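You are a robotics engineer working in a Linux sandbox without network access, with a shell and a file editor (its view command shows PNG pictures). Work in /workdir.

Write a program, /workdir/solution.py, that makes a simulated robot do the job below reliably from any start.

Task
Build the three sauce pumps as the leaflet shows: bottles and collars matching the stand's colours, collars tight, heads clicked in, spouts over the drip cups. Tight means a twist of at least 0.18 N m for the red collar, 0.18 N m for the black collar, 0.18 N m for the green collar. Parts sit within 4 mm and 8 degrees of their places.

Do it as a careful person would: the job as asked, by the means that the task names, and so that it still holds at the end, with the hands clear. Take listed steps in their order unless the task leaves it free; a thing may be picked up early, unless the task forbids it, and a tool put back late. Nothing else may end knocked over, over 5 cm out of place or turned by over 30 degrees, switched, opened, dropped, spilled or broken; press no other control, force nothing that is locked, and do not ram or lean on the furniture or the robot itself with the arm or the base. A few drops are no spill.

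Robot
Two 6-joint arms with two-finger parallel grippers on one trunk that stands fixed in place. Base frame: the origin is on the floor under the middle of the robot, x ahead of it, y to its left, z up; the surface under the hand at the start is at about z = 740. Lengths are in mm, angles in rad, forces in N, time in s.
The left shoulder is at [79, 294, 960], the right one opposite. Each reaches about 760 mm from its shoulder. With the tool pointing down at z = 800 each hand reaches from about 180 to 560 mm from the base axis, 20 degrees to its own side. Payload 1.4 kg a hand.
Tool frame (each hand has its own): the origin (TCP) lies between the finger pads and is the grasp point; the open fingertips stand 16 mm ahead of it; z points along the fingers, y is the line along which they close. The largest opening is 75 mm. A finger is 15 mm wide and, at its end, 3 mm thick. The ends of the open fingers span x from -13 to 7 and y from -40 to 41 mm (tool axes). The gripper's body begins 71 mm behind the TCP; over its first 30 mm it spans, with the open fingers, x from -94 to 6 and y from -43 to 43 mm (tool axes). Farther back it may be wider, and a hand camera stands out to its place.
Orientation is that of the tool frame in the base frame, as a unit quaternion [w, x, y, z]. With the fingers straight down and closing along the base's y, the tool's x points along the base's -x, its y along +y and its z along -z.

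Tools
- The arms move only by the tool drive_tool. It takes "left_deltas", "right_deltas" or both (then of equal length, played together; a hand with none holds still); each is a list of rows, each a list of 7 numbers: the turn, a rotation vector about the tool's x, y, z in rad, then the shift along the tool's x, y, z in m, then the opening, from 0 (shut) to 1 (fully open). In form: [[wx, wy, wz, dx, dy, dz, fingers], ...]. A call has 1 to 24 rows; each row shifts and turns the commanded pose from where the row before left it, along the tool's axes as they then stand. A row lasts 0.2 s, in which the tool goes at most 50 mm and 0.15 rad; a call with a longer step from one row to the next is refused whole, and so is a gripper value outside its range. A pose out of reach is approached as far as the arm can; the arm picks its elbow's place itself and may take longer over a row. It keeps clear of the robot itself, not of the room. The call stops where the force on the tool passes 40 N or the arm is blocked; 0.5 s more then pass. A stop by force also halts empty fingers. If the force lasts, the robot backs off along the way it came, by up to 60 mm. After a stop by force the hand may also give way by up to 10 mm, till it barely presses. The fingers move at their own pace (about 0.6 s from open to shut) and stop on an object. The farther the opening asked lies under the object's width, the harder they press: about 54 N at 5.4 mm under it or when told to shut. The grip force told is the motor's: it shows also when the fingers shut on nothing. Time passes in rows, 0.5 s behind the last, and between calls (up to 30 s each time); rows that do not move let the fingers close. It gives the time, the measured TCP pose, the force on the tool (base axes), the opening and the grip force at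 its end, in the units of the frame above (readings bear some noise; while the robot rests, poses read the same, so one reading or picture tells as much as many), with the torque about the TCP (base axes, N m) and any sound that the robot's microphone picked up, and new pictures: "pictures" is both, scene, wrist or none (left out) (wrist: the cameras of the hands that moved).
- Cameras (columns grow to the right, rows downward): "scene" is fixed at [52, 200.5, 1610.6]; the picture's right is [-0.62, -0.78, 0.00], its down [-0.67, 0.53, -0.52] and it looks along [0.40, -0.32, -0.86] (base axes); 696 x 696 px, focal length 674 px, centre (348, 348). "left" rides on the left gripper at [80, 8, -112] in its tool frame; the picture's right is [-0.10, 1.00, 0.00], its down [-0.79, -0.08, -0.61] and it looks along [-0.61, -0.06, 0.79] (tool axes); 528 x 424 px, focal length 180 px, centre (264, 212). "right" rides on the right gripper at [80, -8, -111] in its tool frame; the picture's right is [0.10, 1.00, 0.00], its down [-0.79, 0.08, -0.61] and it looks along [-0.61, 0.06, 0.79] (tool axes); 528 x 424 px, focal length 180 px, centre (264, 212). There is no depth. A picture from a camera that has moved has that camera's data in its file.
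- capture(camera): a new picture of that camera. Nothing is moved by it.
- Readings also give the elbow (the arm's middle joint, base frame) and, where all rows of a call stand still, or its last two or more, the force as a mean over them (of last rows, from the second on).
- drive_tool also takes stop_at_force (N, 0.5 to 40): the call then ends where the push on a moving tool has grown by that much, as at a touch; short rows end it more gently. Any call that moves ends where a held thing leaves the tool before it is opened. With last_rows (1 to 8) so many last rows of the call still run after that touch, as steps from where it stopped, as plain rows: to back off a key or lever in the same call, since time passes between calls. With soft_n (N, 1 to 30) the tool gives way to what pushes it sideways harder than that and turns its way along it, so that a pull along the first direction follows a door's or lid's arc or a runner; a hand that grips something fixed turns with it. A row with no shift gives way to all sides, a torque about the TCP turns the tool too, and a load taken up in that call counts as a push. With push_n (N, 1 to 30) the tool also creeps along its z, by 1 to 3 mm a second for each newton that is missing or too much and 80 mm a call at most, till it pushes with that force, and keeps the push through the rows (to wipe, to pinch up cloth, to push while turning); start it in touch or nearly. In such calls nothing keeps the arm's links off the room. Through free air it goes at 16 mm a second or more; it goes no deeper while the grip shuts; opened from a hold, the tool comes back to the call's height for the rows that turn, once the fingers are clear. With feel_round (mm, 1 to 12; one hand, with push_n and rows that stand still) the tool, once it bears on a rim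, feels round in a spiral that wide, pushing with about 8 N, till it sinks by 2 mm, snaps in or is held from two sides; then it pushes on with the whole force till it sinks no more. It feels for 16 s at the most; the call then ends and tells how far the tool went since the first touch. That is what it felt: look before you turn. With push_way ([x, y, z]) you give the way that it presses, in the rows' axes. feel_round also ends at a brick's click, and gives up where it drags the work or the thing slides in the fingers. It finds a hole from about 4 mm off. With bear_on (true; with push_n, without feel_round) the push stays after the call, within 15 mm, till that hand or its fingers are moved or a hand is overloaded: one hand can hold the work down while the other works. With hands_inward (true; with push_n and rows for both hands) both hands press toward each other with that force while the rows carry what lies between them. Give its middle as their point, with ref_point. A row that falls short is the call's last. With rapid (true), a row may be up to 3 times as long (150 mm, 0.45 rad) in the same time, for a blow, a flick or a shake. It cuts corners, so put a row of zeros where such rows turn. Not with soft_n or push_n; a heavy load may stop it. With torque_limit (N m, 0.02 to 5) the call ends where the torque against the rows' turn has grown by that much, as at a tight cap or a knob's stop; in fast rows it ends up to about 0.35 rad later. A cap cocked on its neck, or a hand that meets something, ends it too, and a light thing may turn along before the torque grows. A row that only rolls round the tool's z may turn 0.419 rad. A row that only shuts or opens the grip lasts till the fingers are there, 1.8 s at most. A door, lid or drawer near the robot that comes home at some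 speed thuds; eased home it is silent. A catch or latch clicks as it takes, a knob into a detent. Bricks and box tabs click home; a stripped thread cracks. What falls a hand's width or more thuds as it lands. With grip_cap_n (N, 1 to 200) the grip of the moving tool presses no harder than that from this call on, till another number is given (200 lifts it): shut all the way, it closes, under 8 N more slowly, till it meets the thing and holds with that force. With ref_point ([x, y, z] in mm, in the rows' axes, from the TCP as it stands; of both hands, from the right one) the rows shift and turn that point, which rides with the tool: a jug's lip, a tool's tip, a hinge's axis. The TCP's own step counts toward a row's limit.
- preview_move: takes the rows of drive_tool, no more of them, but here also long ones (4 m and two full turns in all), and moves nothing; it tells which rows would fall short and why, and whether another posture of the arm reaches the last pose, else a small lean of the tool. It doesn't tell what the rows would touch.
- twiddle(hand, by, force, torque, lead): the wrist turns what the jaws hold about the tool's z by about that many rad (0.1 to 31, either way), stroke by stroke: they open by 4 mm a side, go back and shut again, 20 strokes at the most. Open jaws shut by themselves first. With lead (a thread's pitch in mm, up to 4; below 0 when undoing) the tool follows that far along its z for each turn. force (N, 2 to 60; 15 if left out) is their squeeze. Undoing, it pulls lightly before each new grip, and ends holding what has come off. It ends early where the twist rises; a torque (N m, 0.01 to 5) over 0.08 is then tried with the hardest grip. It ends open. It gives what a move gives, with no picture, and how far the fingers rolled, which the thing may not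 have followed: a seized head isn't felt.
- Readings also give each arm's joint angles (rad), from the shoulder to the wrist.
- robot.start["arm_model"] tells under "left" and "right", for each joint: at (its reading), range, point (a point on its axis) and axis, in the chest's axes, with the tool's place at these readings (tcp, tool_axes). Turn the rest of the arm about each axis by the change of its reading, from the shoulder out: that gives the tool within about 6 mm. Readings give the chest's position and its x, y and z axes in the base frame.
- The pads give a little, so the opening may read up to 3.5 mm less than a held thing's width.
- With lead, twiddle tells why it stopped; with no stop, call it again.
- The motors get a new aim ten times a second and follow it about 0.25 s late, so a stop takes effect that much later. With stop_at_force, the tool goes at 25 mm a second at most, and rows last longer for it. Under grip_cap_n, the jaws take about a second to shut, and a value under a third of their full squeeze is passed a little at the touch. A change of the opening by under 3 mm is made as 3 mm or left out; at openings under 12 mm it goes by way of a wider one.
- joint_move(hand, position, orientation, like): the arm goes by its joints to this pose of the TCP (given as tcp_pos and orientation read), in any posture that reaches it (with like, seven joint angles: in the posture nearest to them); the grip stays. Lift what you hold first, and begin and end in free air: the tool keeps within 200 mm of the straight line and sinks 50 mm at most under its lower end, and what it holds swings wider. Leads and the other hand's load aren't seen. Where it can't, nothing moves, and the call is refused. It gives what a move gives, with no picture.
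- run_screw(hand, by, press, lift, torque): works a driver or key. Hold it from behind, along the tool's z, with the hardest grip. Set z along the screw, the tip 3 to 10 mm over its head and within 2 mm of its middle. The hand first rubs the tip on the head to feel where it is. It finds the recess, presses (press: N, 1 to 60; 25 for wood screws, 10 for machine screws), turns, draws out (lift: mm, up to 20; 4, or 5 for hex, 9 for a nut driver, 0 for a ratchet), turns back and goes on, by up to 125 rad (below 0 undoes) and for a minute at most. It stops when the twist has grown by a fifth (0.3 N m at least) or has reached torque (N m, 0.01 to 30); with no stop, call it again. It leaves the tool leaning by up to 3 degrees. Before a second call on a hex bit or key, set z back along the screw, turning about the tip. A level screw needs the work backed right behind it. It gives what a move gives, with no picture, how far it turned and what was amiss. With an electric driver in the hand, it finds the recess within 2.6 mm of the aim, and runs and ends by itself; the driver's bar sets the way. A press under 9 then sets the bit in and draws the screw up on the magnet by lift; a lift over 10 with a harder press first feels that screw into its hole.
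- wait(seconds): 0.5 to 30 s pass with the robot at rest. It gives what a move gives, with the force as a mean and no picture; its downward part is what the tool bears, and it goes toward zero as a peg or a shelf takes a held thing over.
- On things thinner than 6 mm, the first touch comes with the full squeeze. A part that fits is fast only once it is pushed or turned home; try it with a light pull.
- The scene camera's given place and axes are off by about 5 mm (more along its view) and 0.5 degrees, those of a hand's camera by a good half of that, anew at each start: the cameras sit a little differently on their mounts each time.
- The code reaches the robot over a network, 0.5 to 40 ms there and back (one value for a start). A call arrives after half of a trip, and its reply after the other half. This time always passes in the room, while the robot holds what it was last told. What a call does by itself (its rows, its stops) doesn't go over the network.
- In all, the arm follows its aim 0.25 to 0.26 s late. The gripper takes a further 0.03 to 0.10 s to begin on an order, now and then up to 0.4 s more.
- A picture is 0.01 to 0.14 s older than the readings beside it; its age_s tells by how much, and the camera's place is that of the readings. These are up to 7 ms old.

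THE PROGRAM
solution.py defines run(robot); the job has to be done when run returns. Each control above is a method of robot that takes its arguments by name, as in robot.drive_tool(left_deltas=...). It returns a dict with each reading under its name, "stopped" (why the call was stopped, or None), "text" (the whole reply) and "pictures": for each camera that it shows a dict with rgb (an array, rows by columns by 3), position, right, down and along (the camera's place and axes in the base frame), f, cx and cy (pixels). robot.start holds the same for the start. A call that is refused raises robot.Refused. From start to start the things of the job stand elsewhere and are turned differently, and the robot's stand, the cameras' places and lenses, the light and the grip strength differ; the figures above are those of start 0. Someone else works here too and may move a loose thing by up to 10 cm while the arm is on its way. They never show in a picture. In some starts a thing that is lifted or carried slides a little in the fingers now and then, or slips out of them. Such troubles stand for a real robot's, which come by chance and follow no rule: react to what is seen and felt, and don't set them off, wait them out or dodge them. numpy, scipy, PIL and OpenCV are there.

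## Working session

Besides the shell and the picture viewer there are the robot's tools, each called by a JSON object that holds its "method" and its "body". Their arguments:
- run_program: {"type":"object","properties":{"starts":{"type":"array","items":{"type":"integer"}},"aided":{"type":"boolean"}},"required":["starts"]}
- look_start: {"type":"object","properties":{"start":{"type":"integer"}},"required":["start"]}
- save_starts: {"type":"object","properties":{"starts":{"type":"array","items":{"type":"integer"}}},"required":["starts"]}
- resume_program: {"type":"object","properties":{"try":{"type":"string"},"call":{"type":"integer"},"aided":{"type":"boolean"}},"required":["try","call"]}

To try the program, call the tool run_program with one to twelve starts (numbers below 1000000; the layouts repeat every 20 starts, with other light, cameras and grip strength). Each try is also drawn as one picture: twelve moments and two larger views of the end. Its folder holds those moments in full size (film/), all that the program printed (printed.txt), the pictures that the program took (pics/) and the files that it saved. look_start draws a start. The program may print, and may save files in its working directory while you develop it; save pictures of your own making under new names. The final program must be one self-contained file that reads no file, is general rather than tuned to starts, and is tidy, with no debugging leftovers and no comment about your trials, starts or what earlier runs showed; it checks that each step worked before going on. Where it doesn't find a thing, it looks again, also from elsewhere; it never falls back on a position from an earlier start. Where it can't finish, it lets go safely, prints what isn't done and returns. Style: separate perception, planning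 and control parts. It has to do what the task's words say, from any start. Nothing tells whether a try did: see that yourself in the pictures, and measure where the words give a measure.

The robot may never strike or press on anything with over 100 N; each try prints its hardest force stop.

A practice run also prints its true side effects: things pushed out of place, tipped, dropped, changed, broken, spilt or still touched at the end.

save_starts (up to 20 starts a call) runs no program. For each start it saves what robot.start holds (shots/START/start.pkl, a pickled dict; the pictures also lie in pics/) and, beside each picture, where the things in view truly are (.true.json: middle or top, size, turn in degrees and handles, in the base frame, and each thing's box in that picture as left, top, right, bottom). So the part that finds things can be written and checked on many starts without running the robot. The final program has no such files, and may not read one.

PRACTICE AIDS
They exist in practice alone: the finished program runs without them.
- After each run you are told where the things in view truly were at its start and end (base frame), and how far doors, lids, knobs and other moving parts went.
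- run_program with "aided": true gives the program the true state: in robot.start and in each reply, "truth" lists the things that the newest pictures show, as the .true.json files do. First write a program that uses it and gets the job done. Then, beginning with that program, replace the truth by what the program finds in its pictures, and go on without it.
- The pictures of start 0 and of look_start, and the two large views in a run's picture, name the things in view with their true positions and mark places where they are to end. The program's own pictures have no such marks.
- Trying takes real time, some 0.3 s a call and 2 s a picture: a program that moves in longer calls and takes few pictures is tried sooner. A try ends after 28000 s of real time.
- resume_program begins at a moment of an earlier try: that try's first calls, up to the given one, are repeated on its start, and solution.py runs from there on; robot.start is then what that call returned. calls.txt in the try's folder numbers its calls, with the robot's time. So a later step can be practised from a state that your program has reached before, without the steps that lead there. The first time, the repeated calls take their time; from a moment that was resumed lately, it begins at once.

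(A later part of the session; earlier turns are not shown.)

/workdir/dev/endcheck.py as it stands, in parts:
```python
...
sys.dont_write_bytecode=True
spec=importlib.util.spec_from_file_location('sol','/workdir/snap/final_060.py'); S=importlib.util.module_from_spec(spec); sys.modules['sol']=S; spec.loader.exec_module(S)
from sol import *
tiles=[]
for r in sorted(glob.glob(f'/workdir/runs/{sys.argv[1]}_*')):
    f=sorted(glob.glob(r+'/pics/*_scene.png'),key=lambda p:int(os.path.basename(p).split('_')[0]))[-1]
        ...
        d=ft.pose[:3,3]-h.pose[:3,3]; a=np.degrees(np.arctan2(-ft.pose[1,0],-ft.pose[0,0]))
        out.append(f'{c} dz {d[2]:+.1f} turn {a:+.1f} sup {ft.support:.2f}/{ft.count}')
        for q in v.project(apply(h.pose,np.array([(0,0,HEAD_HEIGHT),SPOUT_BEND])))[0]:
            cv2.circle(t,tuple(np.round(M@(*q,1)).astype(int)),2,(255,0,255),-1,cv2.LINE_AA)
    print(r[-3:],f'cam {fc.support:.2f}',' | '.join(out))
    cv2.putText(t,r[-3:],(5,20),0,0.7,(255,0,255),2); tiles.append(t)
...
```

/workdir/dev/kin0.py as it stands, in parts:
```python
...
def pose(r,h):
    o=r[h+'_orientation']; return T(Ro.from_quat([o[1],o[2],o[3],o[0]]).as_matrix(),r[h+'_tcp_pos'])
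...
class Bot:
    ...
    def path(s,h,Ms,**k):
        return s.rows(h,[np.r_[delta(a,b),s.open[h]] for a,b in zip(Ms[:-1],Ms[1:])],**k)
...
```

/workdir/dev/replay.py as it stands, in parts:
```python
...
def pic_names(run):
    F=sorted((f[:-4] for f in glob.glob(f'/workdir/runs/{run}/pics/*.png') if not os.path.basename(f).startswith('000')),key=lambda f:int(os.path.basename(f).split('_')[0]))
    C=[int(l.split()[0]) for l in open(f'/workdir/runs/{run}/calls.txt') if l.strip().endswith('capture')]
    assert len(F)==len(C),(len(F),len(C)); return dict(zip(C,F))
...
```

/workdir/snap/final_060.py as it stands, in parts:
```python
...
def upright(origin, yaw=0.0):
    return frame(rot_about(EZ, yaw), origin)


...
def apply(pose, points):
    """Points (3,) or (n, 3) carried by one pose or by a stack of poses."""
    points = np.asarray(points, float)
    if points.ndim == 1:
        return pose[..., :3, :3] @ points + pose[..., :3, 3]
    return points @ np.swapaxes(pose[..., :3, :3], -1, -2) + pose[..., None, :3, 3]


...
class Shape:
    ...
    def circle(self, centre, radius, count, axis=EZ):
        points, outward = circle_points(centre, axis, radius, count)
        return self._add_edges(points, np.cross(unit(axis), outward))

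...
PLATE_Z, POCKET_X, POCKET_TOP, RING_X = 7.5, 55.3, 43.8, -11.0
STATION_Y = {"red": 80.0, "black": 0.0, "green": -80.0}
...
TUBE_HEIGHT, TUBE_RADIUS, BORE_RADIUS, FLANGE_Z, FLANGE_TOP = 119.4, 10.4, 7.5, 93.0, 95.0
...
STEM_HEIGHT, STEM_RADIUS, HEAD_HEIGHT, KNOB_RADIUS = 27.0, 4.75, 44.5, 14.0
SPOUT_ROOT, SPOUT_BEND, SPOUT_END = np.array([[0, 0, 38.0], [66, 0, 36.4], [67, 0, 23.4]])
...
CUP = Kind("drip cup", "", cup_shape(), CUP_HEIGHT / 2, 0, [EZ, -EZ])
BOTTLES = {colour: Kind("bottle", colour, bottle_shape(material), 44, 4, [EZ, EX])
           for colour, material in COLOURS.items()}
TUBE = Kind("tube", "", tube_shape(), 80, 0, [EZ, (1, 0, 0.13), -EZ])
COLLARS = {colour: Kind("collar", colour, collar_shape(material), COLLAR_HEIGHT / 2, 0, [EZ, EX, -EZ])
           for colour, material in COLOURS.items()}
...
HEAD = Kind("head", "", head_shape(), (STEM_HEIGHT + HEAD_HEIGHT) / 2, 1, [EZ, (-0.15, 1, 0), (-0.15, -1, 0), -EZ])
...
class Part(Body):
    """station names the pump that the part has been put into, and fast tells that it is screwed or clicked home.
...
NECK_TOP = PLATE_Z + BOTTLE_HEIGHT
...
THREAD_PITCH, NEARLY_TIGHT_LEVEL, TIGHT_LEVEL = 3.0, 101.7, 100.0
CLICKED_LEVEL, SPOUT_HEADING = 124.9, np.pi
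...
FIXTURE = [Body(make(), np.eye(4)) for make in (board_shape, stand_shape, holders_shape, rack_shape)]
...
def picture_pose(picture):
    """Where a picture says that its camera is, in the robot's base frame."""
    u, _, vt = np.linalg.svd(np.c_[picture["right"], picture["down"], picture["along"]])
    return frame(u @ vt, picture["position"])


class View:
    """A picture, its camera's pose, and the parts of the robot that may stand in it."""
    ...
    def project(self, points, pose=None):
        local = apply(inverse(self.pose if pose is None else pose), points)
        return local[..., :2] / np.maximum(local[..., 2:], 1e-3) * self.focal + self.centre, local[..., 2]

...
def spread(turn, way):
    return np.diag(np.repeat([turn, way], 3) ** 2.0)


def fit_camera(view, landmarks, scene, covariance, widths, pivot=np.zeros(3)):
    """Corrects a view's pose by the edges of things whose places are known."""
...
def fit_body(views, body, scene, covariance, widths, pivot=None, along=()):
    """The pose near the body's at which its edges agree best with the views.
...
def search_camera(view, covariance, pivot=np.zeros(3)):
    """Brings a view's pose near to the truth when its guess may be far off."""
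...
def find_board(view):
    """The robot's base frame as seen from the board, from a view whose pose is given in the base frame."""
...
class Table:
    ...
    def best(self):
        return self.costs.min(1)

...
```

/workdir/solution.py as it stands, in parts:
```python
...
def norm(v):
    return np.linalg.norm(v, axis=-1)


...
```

View /workdir/pics/m.png

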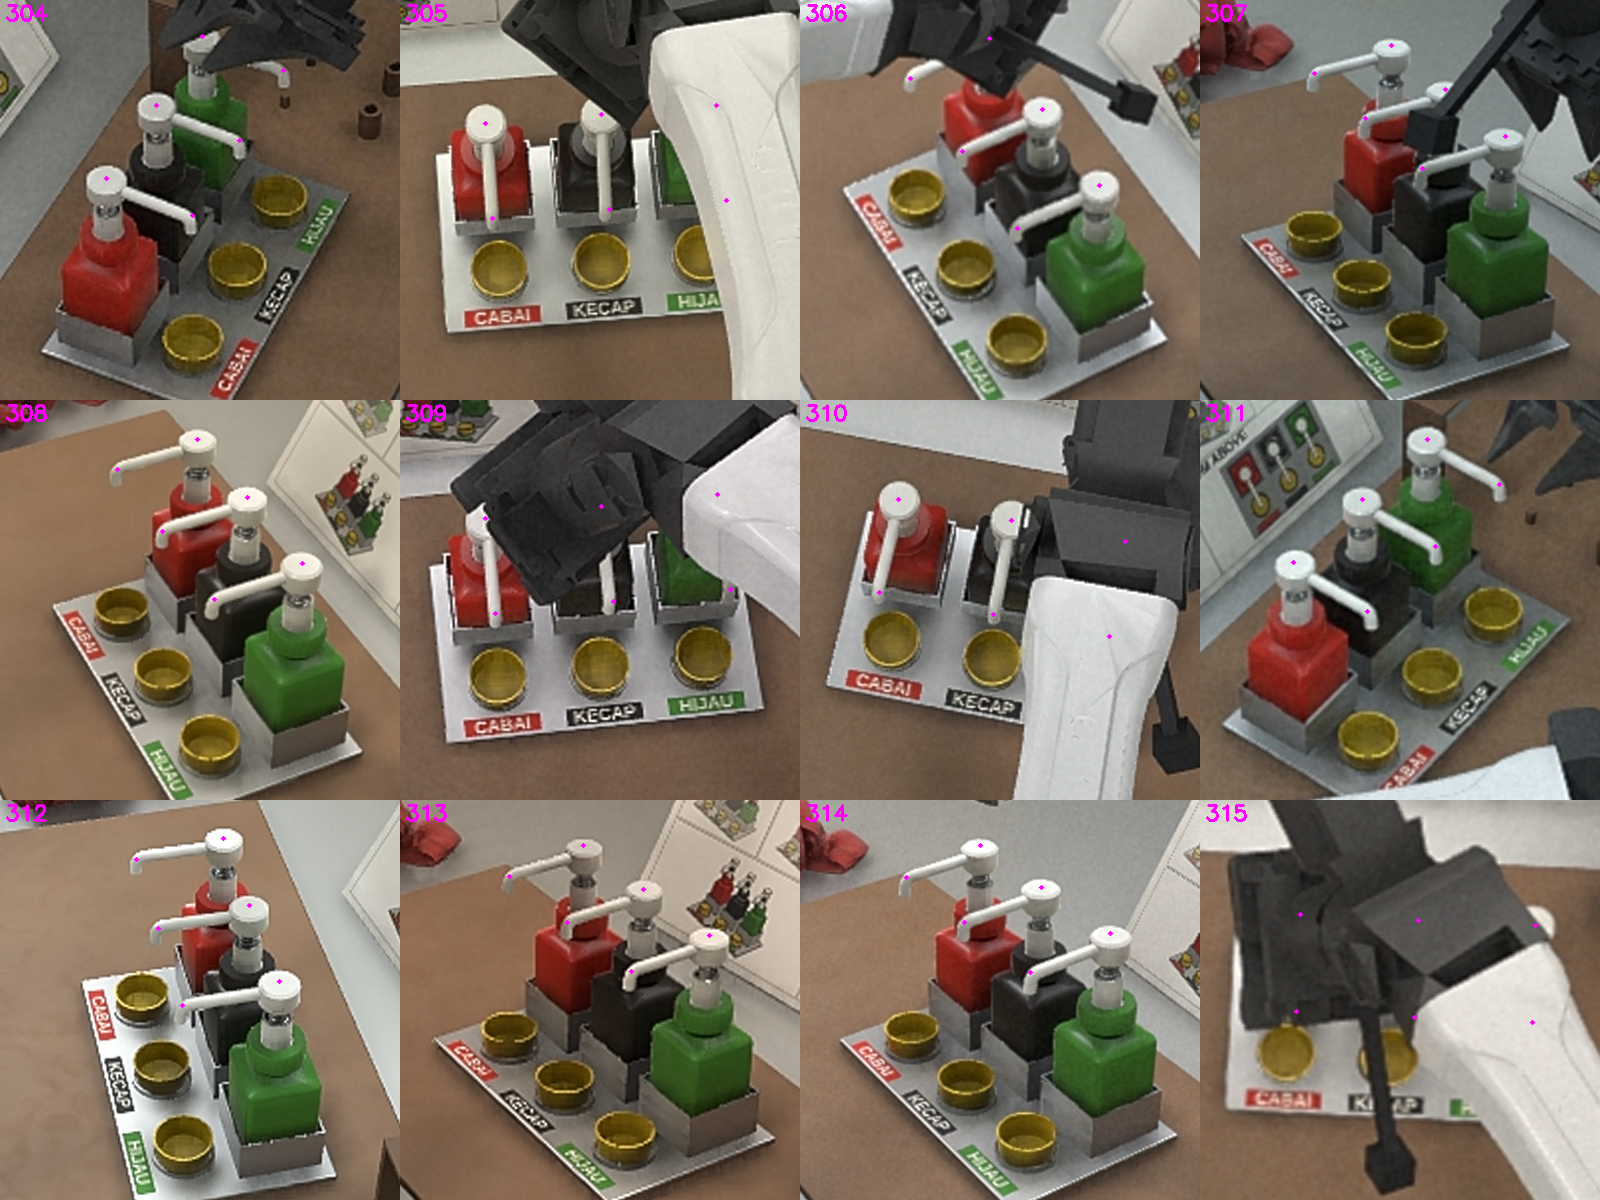

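```bash
cd /workdir && cat > dev/endcheck2.py <<'E'
"endcheck2.py RUN_startN...: the heads measured in each try's last hand pictures"
import sys,glob,json,os,cv2,numpy as np,importlib.util
sys.dont_write_bytecode=True
spec=importlib.util.spec_from_file_location('sol','/workdir/snap/final_060.py'); S=importlib.util.module_from_spec(spec); sys.modules['sol']=S; spec.loader.exec_module(S)
from sol import *
def load(f):
    p=json.load(open(f[:-4]+'.json')); p['rgb']=cv2.imread(f)[...,::-1].copy(); return p
tiles=[]
for run in sys.argv[1:]:
    r='/workdir/runs/'+run
    F=sorted(glob.glob(r+'/pics/*.png'),key=lambda p:int(os.path.basename(p).split('_')[0]))
    p=load([f for f in F if 'scene' in f][0]); base=find_board(View(p,picture_pose(p)))
    parts,heads=[],{}
    for c,y in STATION_Y.items():
        parts+=[Part(CUP,upright((RING_X,y,PLATE_Z))),Part(BOTTLES[c],upright((POCKET_X,y,PLATE_Z))),Part(TUBE,upright((POCKET_X,y,NECK_TOP-FLANGE_Z))),Part(COLLARS[c],upright((POCKET_X,y,TIGHT_LEVEL)))]
        heads[c]=Part(HEAD,upright((POCKET_X,y,CLICKED_LEVEL),np.pi))
    allb=FIXTURE+parts+list(heads.values())
    for f in [f for f in F if 'scene' not in f][-3:]:
        p=load(f); best=None
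        for s in (1,2,3):
            v=View(p,base@picture_pose(p)); search_camera(v,spread(0.03*s,8*s))
            fit_camera(v,FIXTURE+parts,allb,spread(0.05,15),(12,8,4,2,1,0.7)); fc=fit_camera(v,FIXTURE+parts,allb,spread(0.02,5),(3,2,1,0.7))
            if best is None or fc.support>best[0].support: best=fc,v
        fc,v=best; t=p['rgb'][...,::-1].copy(); out=[]
        for c,h in heads.items():
            ft=fit_body([v],h,[b for b in allb if b is not h],np.diag(np.square([1e-3,1e-3,0.2,0.5,0.5,5])),(6,4,2,1,0.7),pivot=np.zeros(3))
            d=ft.pose[:3,3]-h.pose[:3,3]; a=np.degrees(np.arctan2(-ft.pose[1,0],-ft.pose[0,0]))
            out.append(f'{c} dz {d[2]:+.1f} turn {a:+.1f} sup {ft.support:.2f}/{ft.count}')
            for q in v.project(apply(h.pose,np.array([(0,0,HEAD_HEIGHT),SPOUT_BEND])))[0]:
                cv2.circle(t,tuple(int(x) for x in np.clip(np.round(q),-999,999)),2,(255,0,255),-1,cv2.LINE_AA)
        print(r[-3:],os.path.basename(f),f'cam {fc.support:.2f}',' | '.join(out))
        cv2.putText(t,r[-3:],(5,20),0,0.7,(255,0,255),2); tiles.append(t)
cv2.imwrite('/workdir/pics/m.png',np.vstack([np.hstack(tiles[k:k+3]) for k in range(0,len(tiles),3)]))
E
python dev/endcheck2.py 060_start305 060_start309 060_start315
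```

```text
305 1011_right.png cam 0.62 red dz +0.2 turn -1.7 sup 0.69/58 | black dz +0.1 turn -2.9 sup 0.59/52 | green dz +0.1 turn -1.9 sup 0.58/44
305 1014_right.png cam 0.65 red dz -0.3 turn +0.0 sup 0.76/43 | black dz +0.4 turn -2.9 sup 0.72/45 | green dz -0.4 turn -1.5 sup 0.69/58
305 1016_right.png cam 0.60 red dz +0.3 turn -2.6 sup 0.58/57 | black dz +0.4 turn -2.3 sup 0.60/47 | green dz +1.2 turn -0.8 sup 0.83/28
309 1036_right.png cam 0.67 red dz -0.6 turn -2.0 sup 0.71/56 | black dz +0.9 turn -1.1 sup 0.61/47 | green dz -1.2 turn -0.2 sup 0.64/41
309 1039_right.png cam 0.59 red dz -1.4 turn -0.6 sup 0.82/30 | black dz +0.2 turn -1.4 sup 0.76/37 | green dz +0.2 turn -0.6 sup 0.83/48
309 1042_right.png cam 0.68 red dz +0.2 turn -2.1 sup 0.61/46 | black dz +3.2 turn -1.2 sup 0.77/41 | green dz +5.8 turn -0.9 sup 0.72/38
315 1288_right.png cam 0.61 red dz -0.0 turn -4.0 sup 0.60/55 | black dz +0.4 turn +0.2 sup 0.60/52 | green dz +2.6 turn -0.8 sup 0.55/45
315 1291_right.png cam 0.62 red dz +0.6 turn -2.4 sup 0.53/54 | black dz +1.4 turn +2.0 sup 0.44/51 | green dz +1.2 turn -0.7 sup 0.50/40
315 1293_right.png cam 0.59 red dz -0.1 turn -1.9 sup 0.58/40 | black dz +0.8 turn +0.4 sup 0.59/43 | green dz +0.1 turn -1.3 sup 0.50/45
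```

View /workdir/pics/m.png

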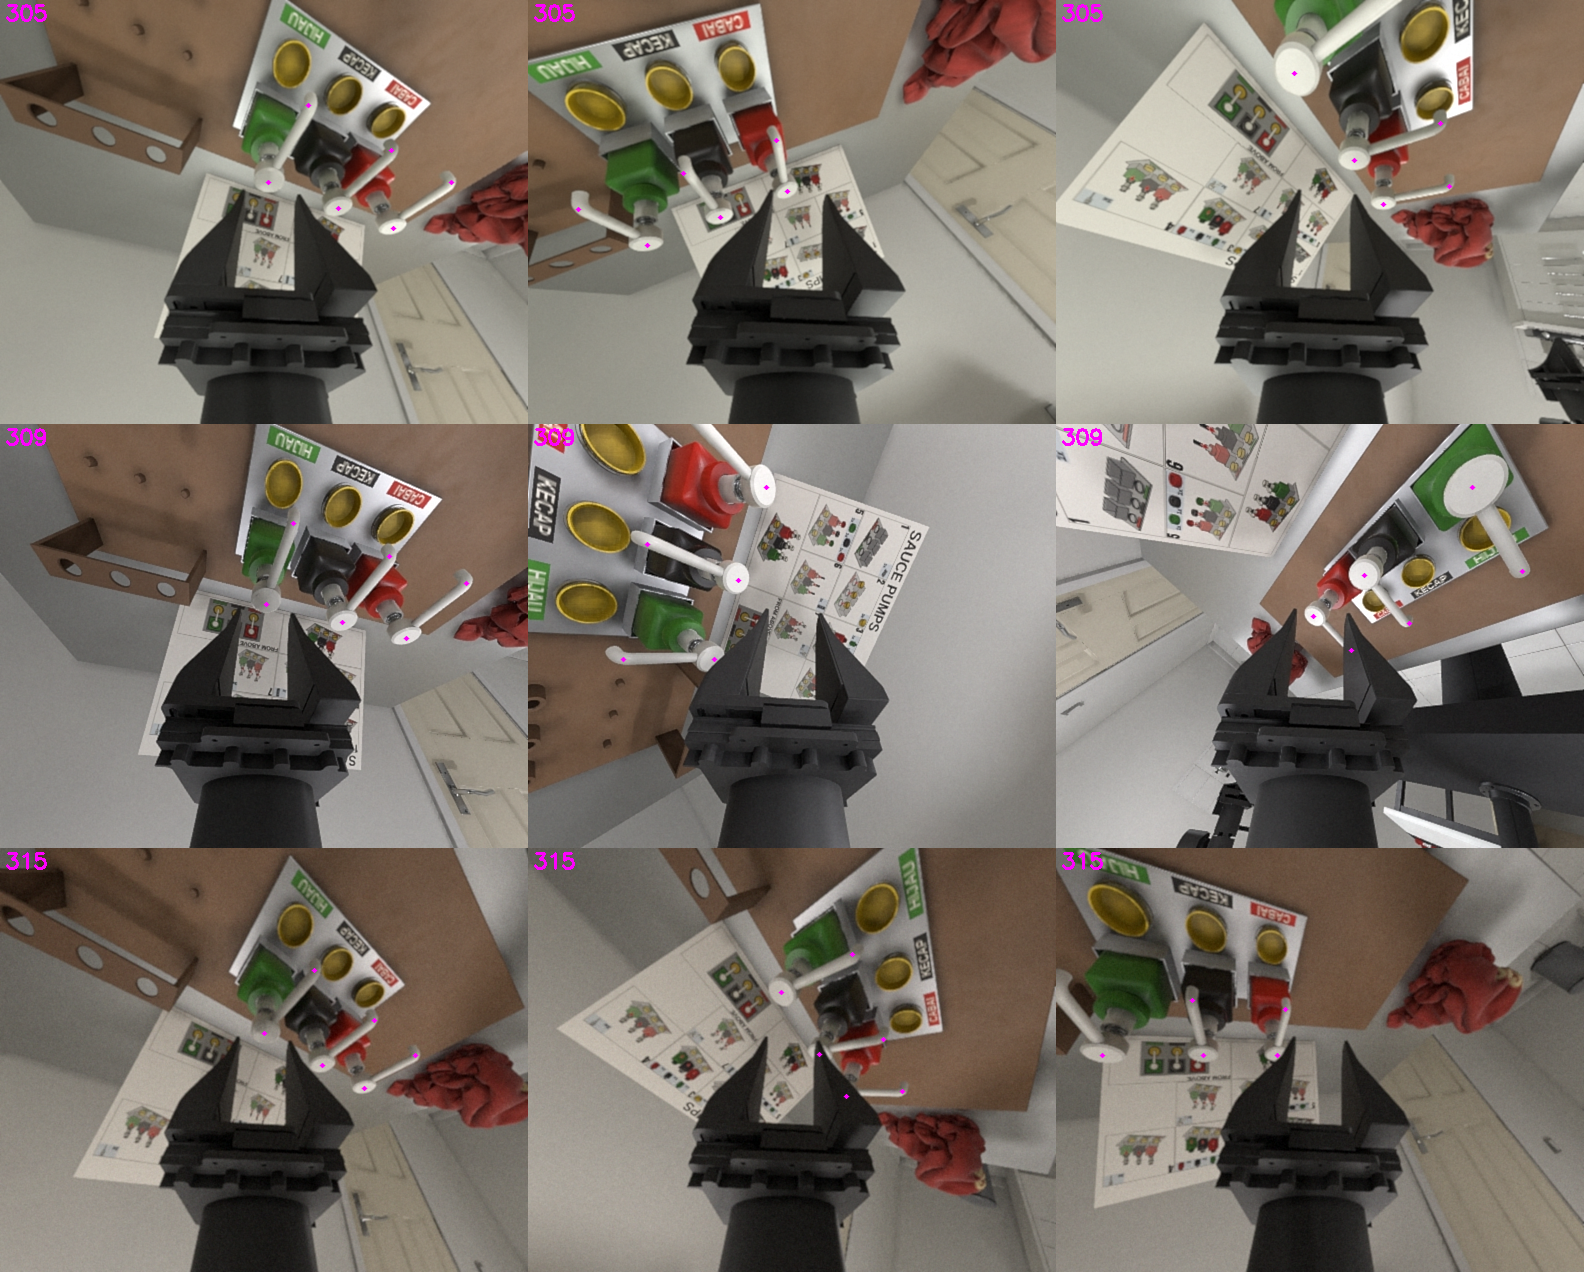

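```bash
cd /workdir && cat > dev/endcheck3.py <<'E'
"endcheck3.py: close-ups of the necks whose spring is not in the end list"
import sys,glob,json,os,cv2,numpy as np,importlib.util
sys.dont_write_bytecode=True
spec=importlib.util.spec_from_file_location('sol','/workdir/snap/final_060.py'); S=importlib.util.module_from_spec(spec); sys.modules['sol']=S; spec.loader.exec_module(S)
from sol import *
def load(f):
    p=json.load(open(f[:-4]+'.json')); p['rgb']=cv2.imread(f)[...,::-1].copy(); return p
cols=[]
for n,colour in ((304,'green'),(305,'black'),(308,'red'),(310,'green'),(311,'red'),(311,'black'),(313,'green')):
    r=f'/workdir/runs/060_start{n}'
    F=sorted(glob.glob(r+'/pics/*.png'),key=lambda p:int(os.path.basename(p).split('_')[0]))
    p=load([f for f in F if 'scene' in f][0]); base=find_board(View(p,picture_pose(p)))
    parts=[]
    for c,y in STATION_Y.items():
        parts+=[Part(CUP,upright((RING_X,y,PLATE_Z))),Part(BOTTLES[c],upright((POCKET_X,y,PLATE_Z))),Part(COLLARS[c],upright((POCKET_X,y,TIGHT_LEVEL))),Part(HEAD,upright((POCKET_X,y,CLICKED_LEVEL),np.pi))]
    allb=FIXTURE+parts; tiles=[]
    for f in [f for f in F if 'scene' not in f][-3:]+[[f for f in F if 'scene' in f][-1]]:
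        p=load(f); v=View(p,base@picture_pose(p))
        if 'scene' not in f: search_camera(v,spread(0.06,16))
        fit_camera(v,allb,allb,spread(0.05,15),(12,8,4,2,1,0.7))
        at=np.array([POCKET_X,STATION_Y[colour],145.]); q,d=v.project(at[None]); k=220/80*np.linalg.norm(v.eye-at)/v.focal
        M=np.array([[k,0,110-k*q[0,0]],[0,k,110-k*q[0,1]]]); t=cv2.warpAffine(p['rgb'],M,(220,220),flags=cv2.INTER_CUBIC)[...,::-1].copy()
        cv2.putText(t,f'{n} {colour}',(4,16),0,0.55,(255,0,255),2); tiles.append(t)
    cols.append(np.vstack(tiles))
cv2.imwrite('/workdir/pics/m.png',np.hstack(cols))
E
python dev/endcheck3.py; grep -n "def tighten" -A48 solution.py; grep -n "TIGHT_TWIST\|TWIST" solution.py; cmp solution.py snap/final_060.py && cmp solution.py runs/060_start315/solution.py && echo same
```

```text
3404:    def tighten(self, collar):
3405-        """Screws a collar down till the twist, less that of a stroke with open fingers, shows it tight."""
3406-        control, height, width = self.control, COLLAR_HEIGHT / 2 + 1, 2 * COLLAR_RADIUS
3407-        stroke = self._close_in(collar, height, width, -4 * np.pi)
3408-        arm, count = stroke.arm, int(abs(stroke.angle) / (26 * DEG)) + 1
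3409-        idle, twists, swung = [], [0.0], abs(stroke.angle)
3410-        for _ in range(count):
3411-            control.swing(arm, collar.middle, stroke.angle / count)
3412-            idle.append(control.twist(arm))
3413-        for _ in range(int(8 * np.pi / abs(stroke.angle)) + 1):
3414-            control.swing(arm, collar.middle, swung)
3415-            self._grip_axis(collar, height, width, stroke, GRIP_FORCE["collar"])
3416-            swung = 0.0
3417-            while swung < abs(stroke.angle) - 3 * DEG and not shows_tight(twists):
3418-                step = min((10 if collar.pose[2, 3] < NEARLY_TIGHT_LEVEL else 30) * DEG, abs(stroke.angle) - swung)
3419-                lead = THREAD_PITCH * step / (2 * np.pi)
3420-                control.swing(arm, collar.middle, -step, -lead - BEAR_DOWN * (swung == 0))
3421-                collar.pose[2, 3], swung = max(TIGHT_LEVEL, collar.pose[2, 3] - lead), swung + step
3422-                twists.append(control.twist(arm) - np.median(idle))
3423-            collar.fast = shows_tight(twists)
3424-            if collar.fast:
3425-                control.swing(arm, collar.middle, 4 * DEG, BEAR_DOWN)
3426-            control.release(arm, stroke.opening)
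3427-            if collar.fast:
3428-                control.swing(arm, collar.middle, swung)
3429-                return self._draw_back(collar, stroke)
3430-        raise Setback(f"the {collar.kind} does not get tight")
3431-
3432-    def click_in(self, head):
3433-        """Turns a head's spout over its cup, as far as one grip allows, and once it is there pushes the head home."""
3434-        control, height, width = self.control, (STEM_HEIGHT + HEAD_HEIGHT) / 2 + 1, 2 * KNOB_RADIUS
3435-        stroke = self._close_in(head, height, width, spout_miss(head))
3436-        arm, swung, (low, high) = stroke.arm, 0.0, sorted((0, stroke.angle))
3437-        self._grip_axis(head, height, width, stroke, GRIP_FORCE["head"])
3438-        self._track(arm, head, height, self.lookout.glance(arm))
3439-        for _ in range(3):
3440-            angle, centre = np.clip(spout_miss(head), low - swung - 0.2, high - swung + 0.2), head.pose[:3, 3]
3441-            if abs(angle) < 1.5 * DEG:
3442-                break
3443-            control.swing(arm, centre, angle)
3444-            head.pose, swung = turned(head.pose, rot(angle * EZ), centre), swung + angle
3445-            self._track(arm, head, height, self.lookout.look(arm, head))
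3446-        if abs(spout_miss(head)) < 3.5 * DEG:
3447-            self._push_home(arm, head)
3448-        control.release(arm, stroke.opening)
3449-        self._draw_back(head, replace(stroke, hand_way=rot(swung * EZ) @ stroke.hand_way))
3450-        if not is_done(head):
3451-            raise Setback("the head is not clicked in with its spout over the cup")
3452-
3172:TIGHT_TWIST, BEAR_DOWN, CLICK_PUSHES = 0.3, 2.5, (17, 23, 30)
3177:    return twists[-1] >= 1.5 * TIGHT_TWIST or min(twists[-2:]) >= TIGHT_TWIST
same
```

View /workdir/pics/m.png

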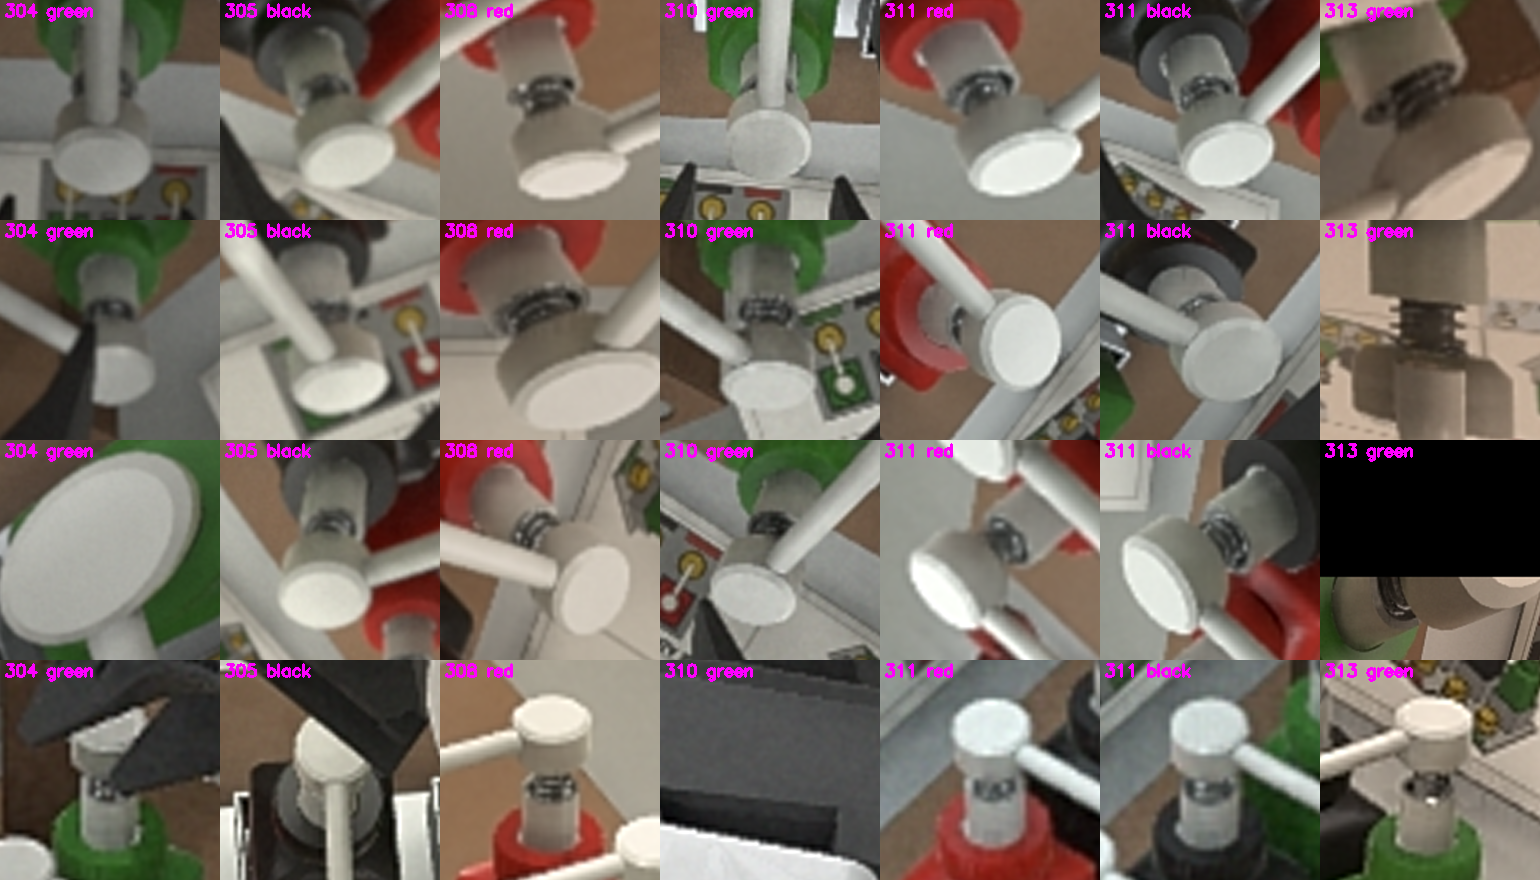

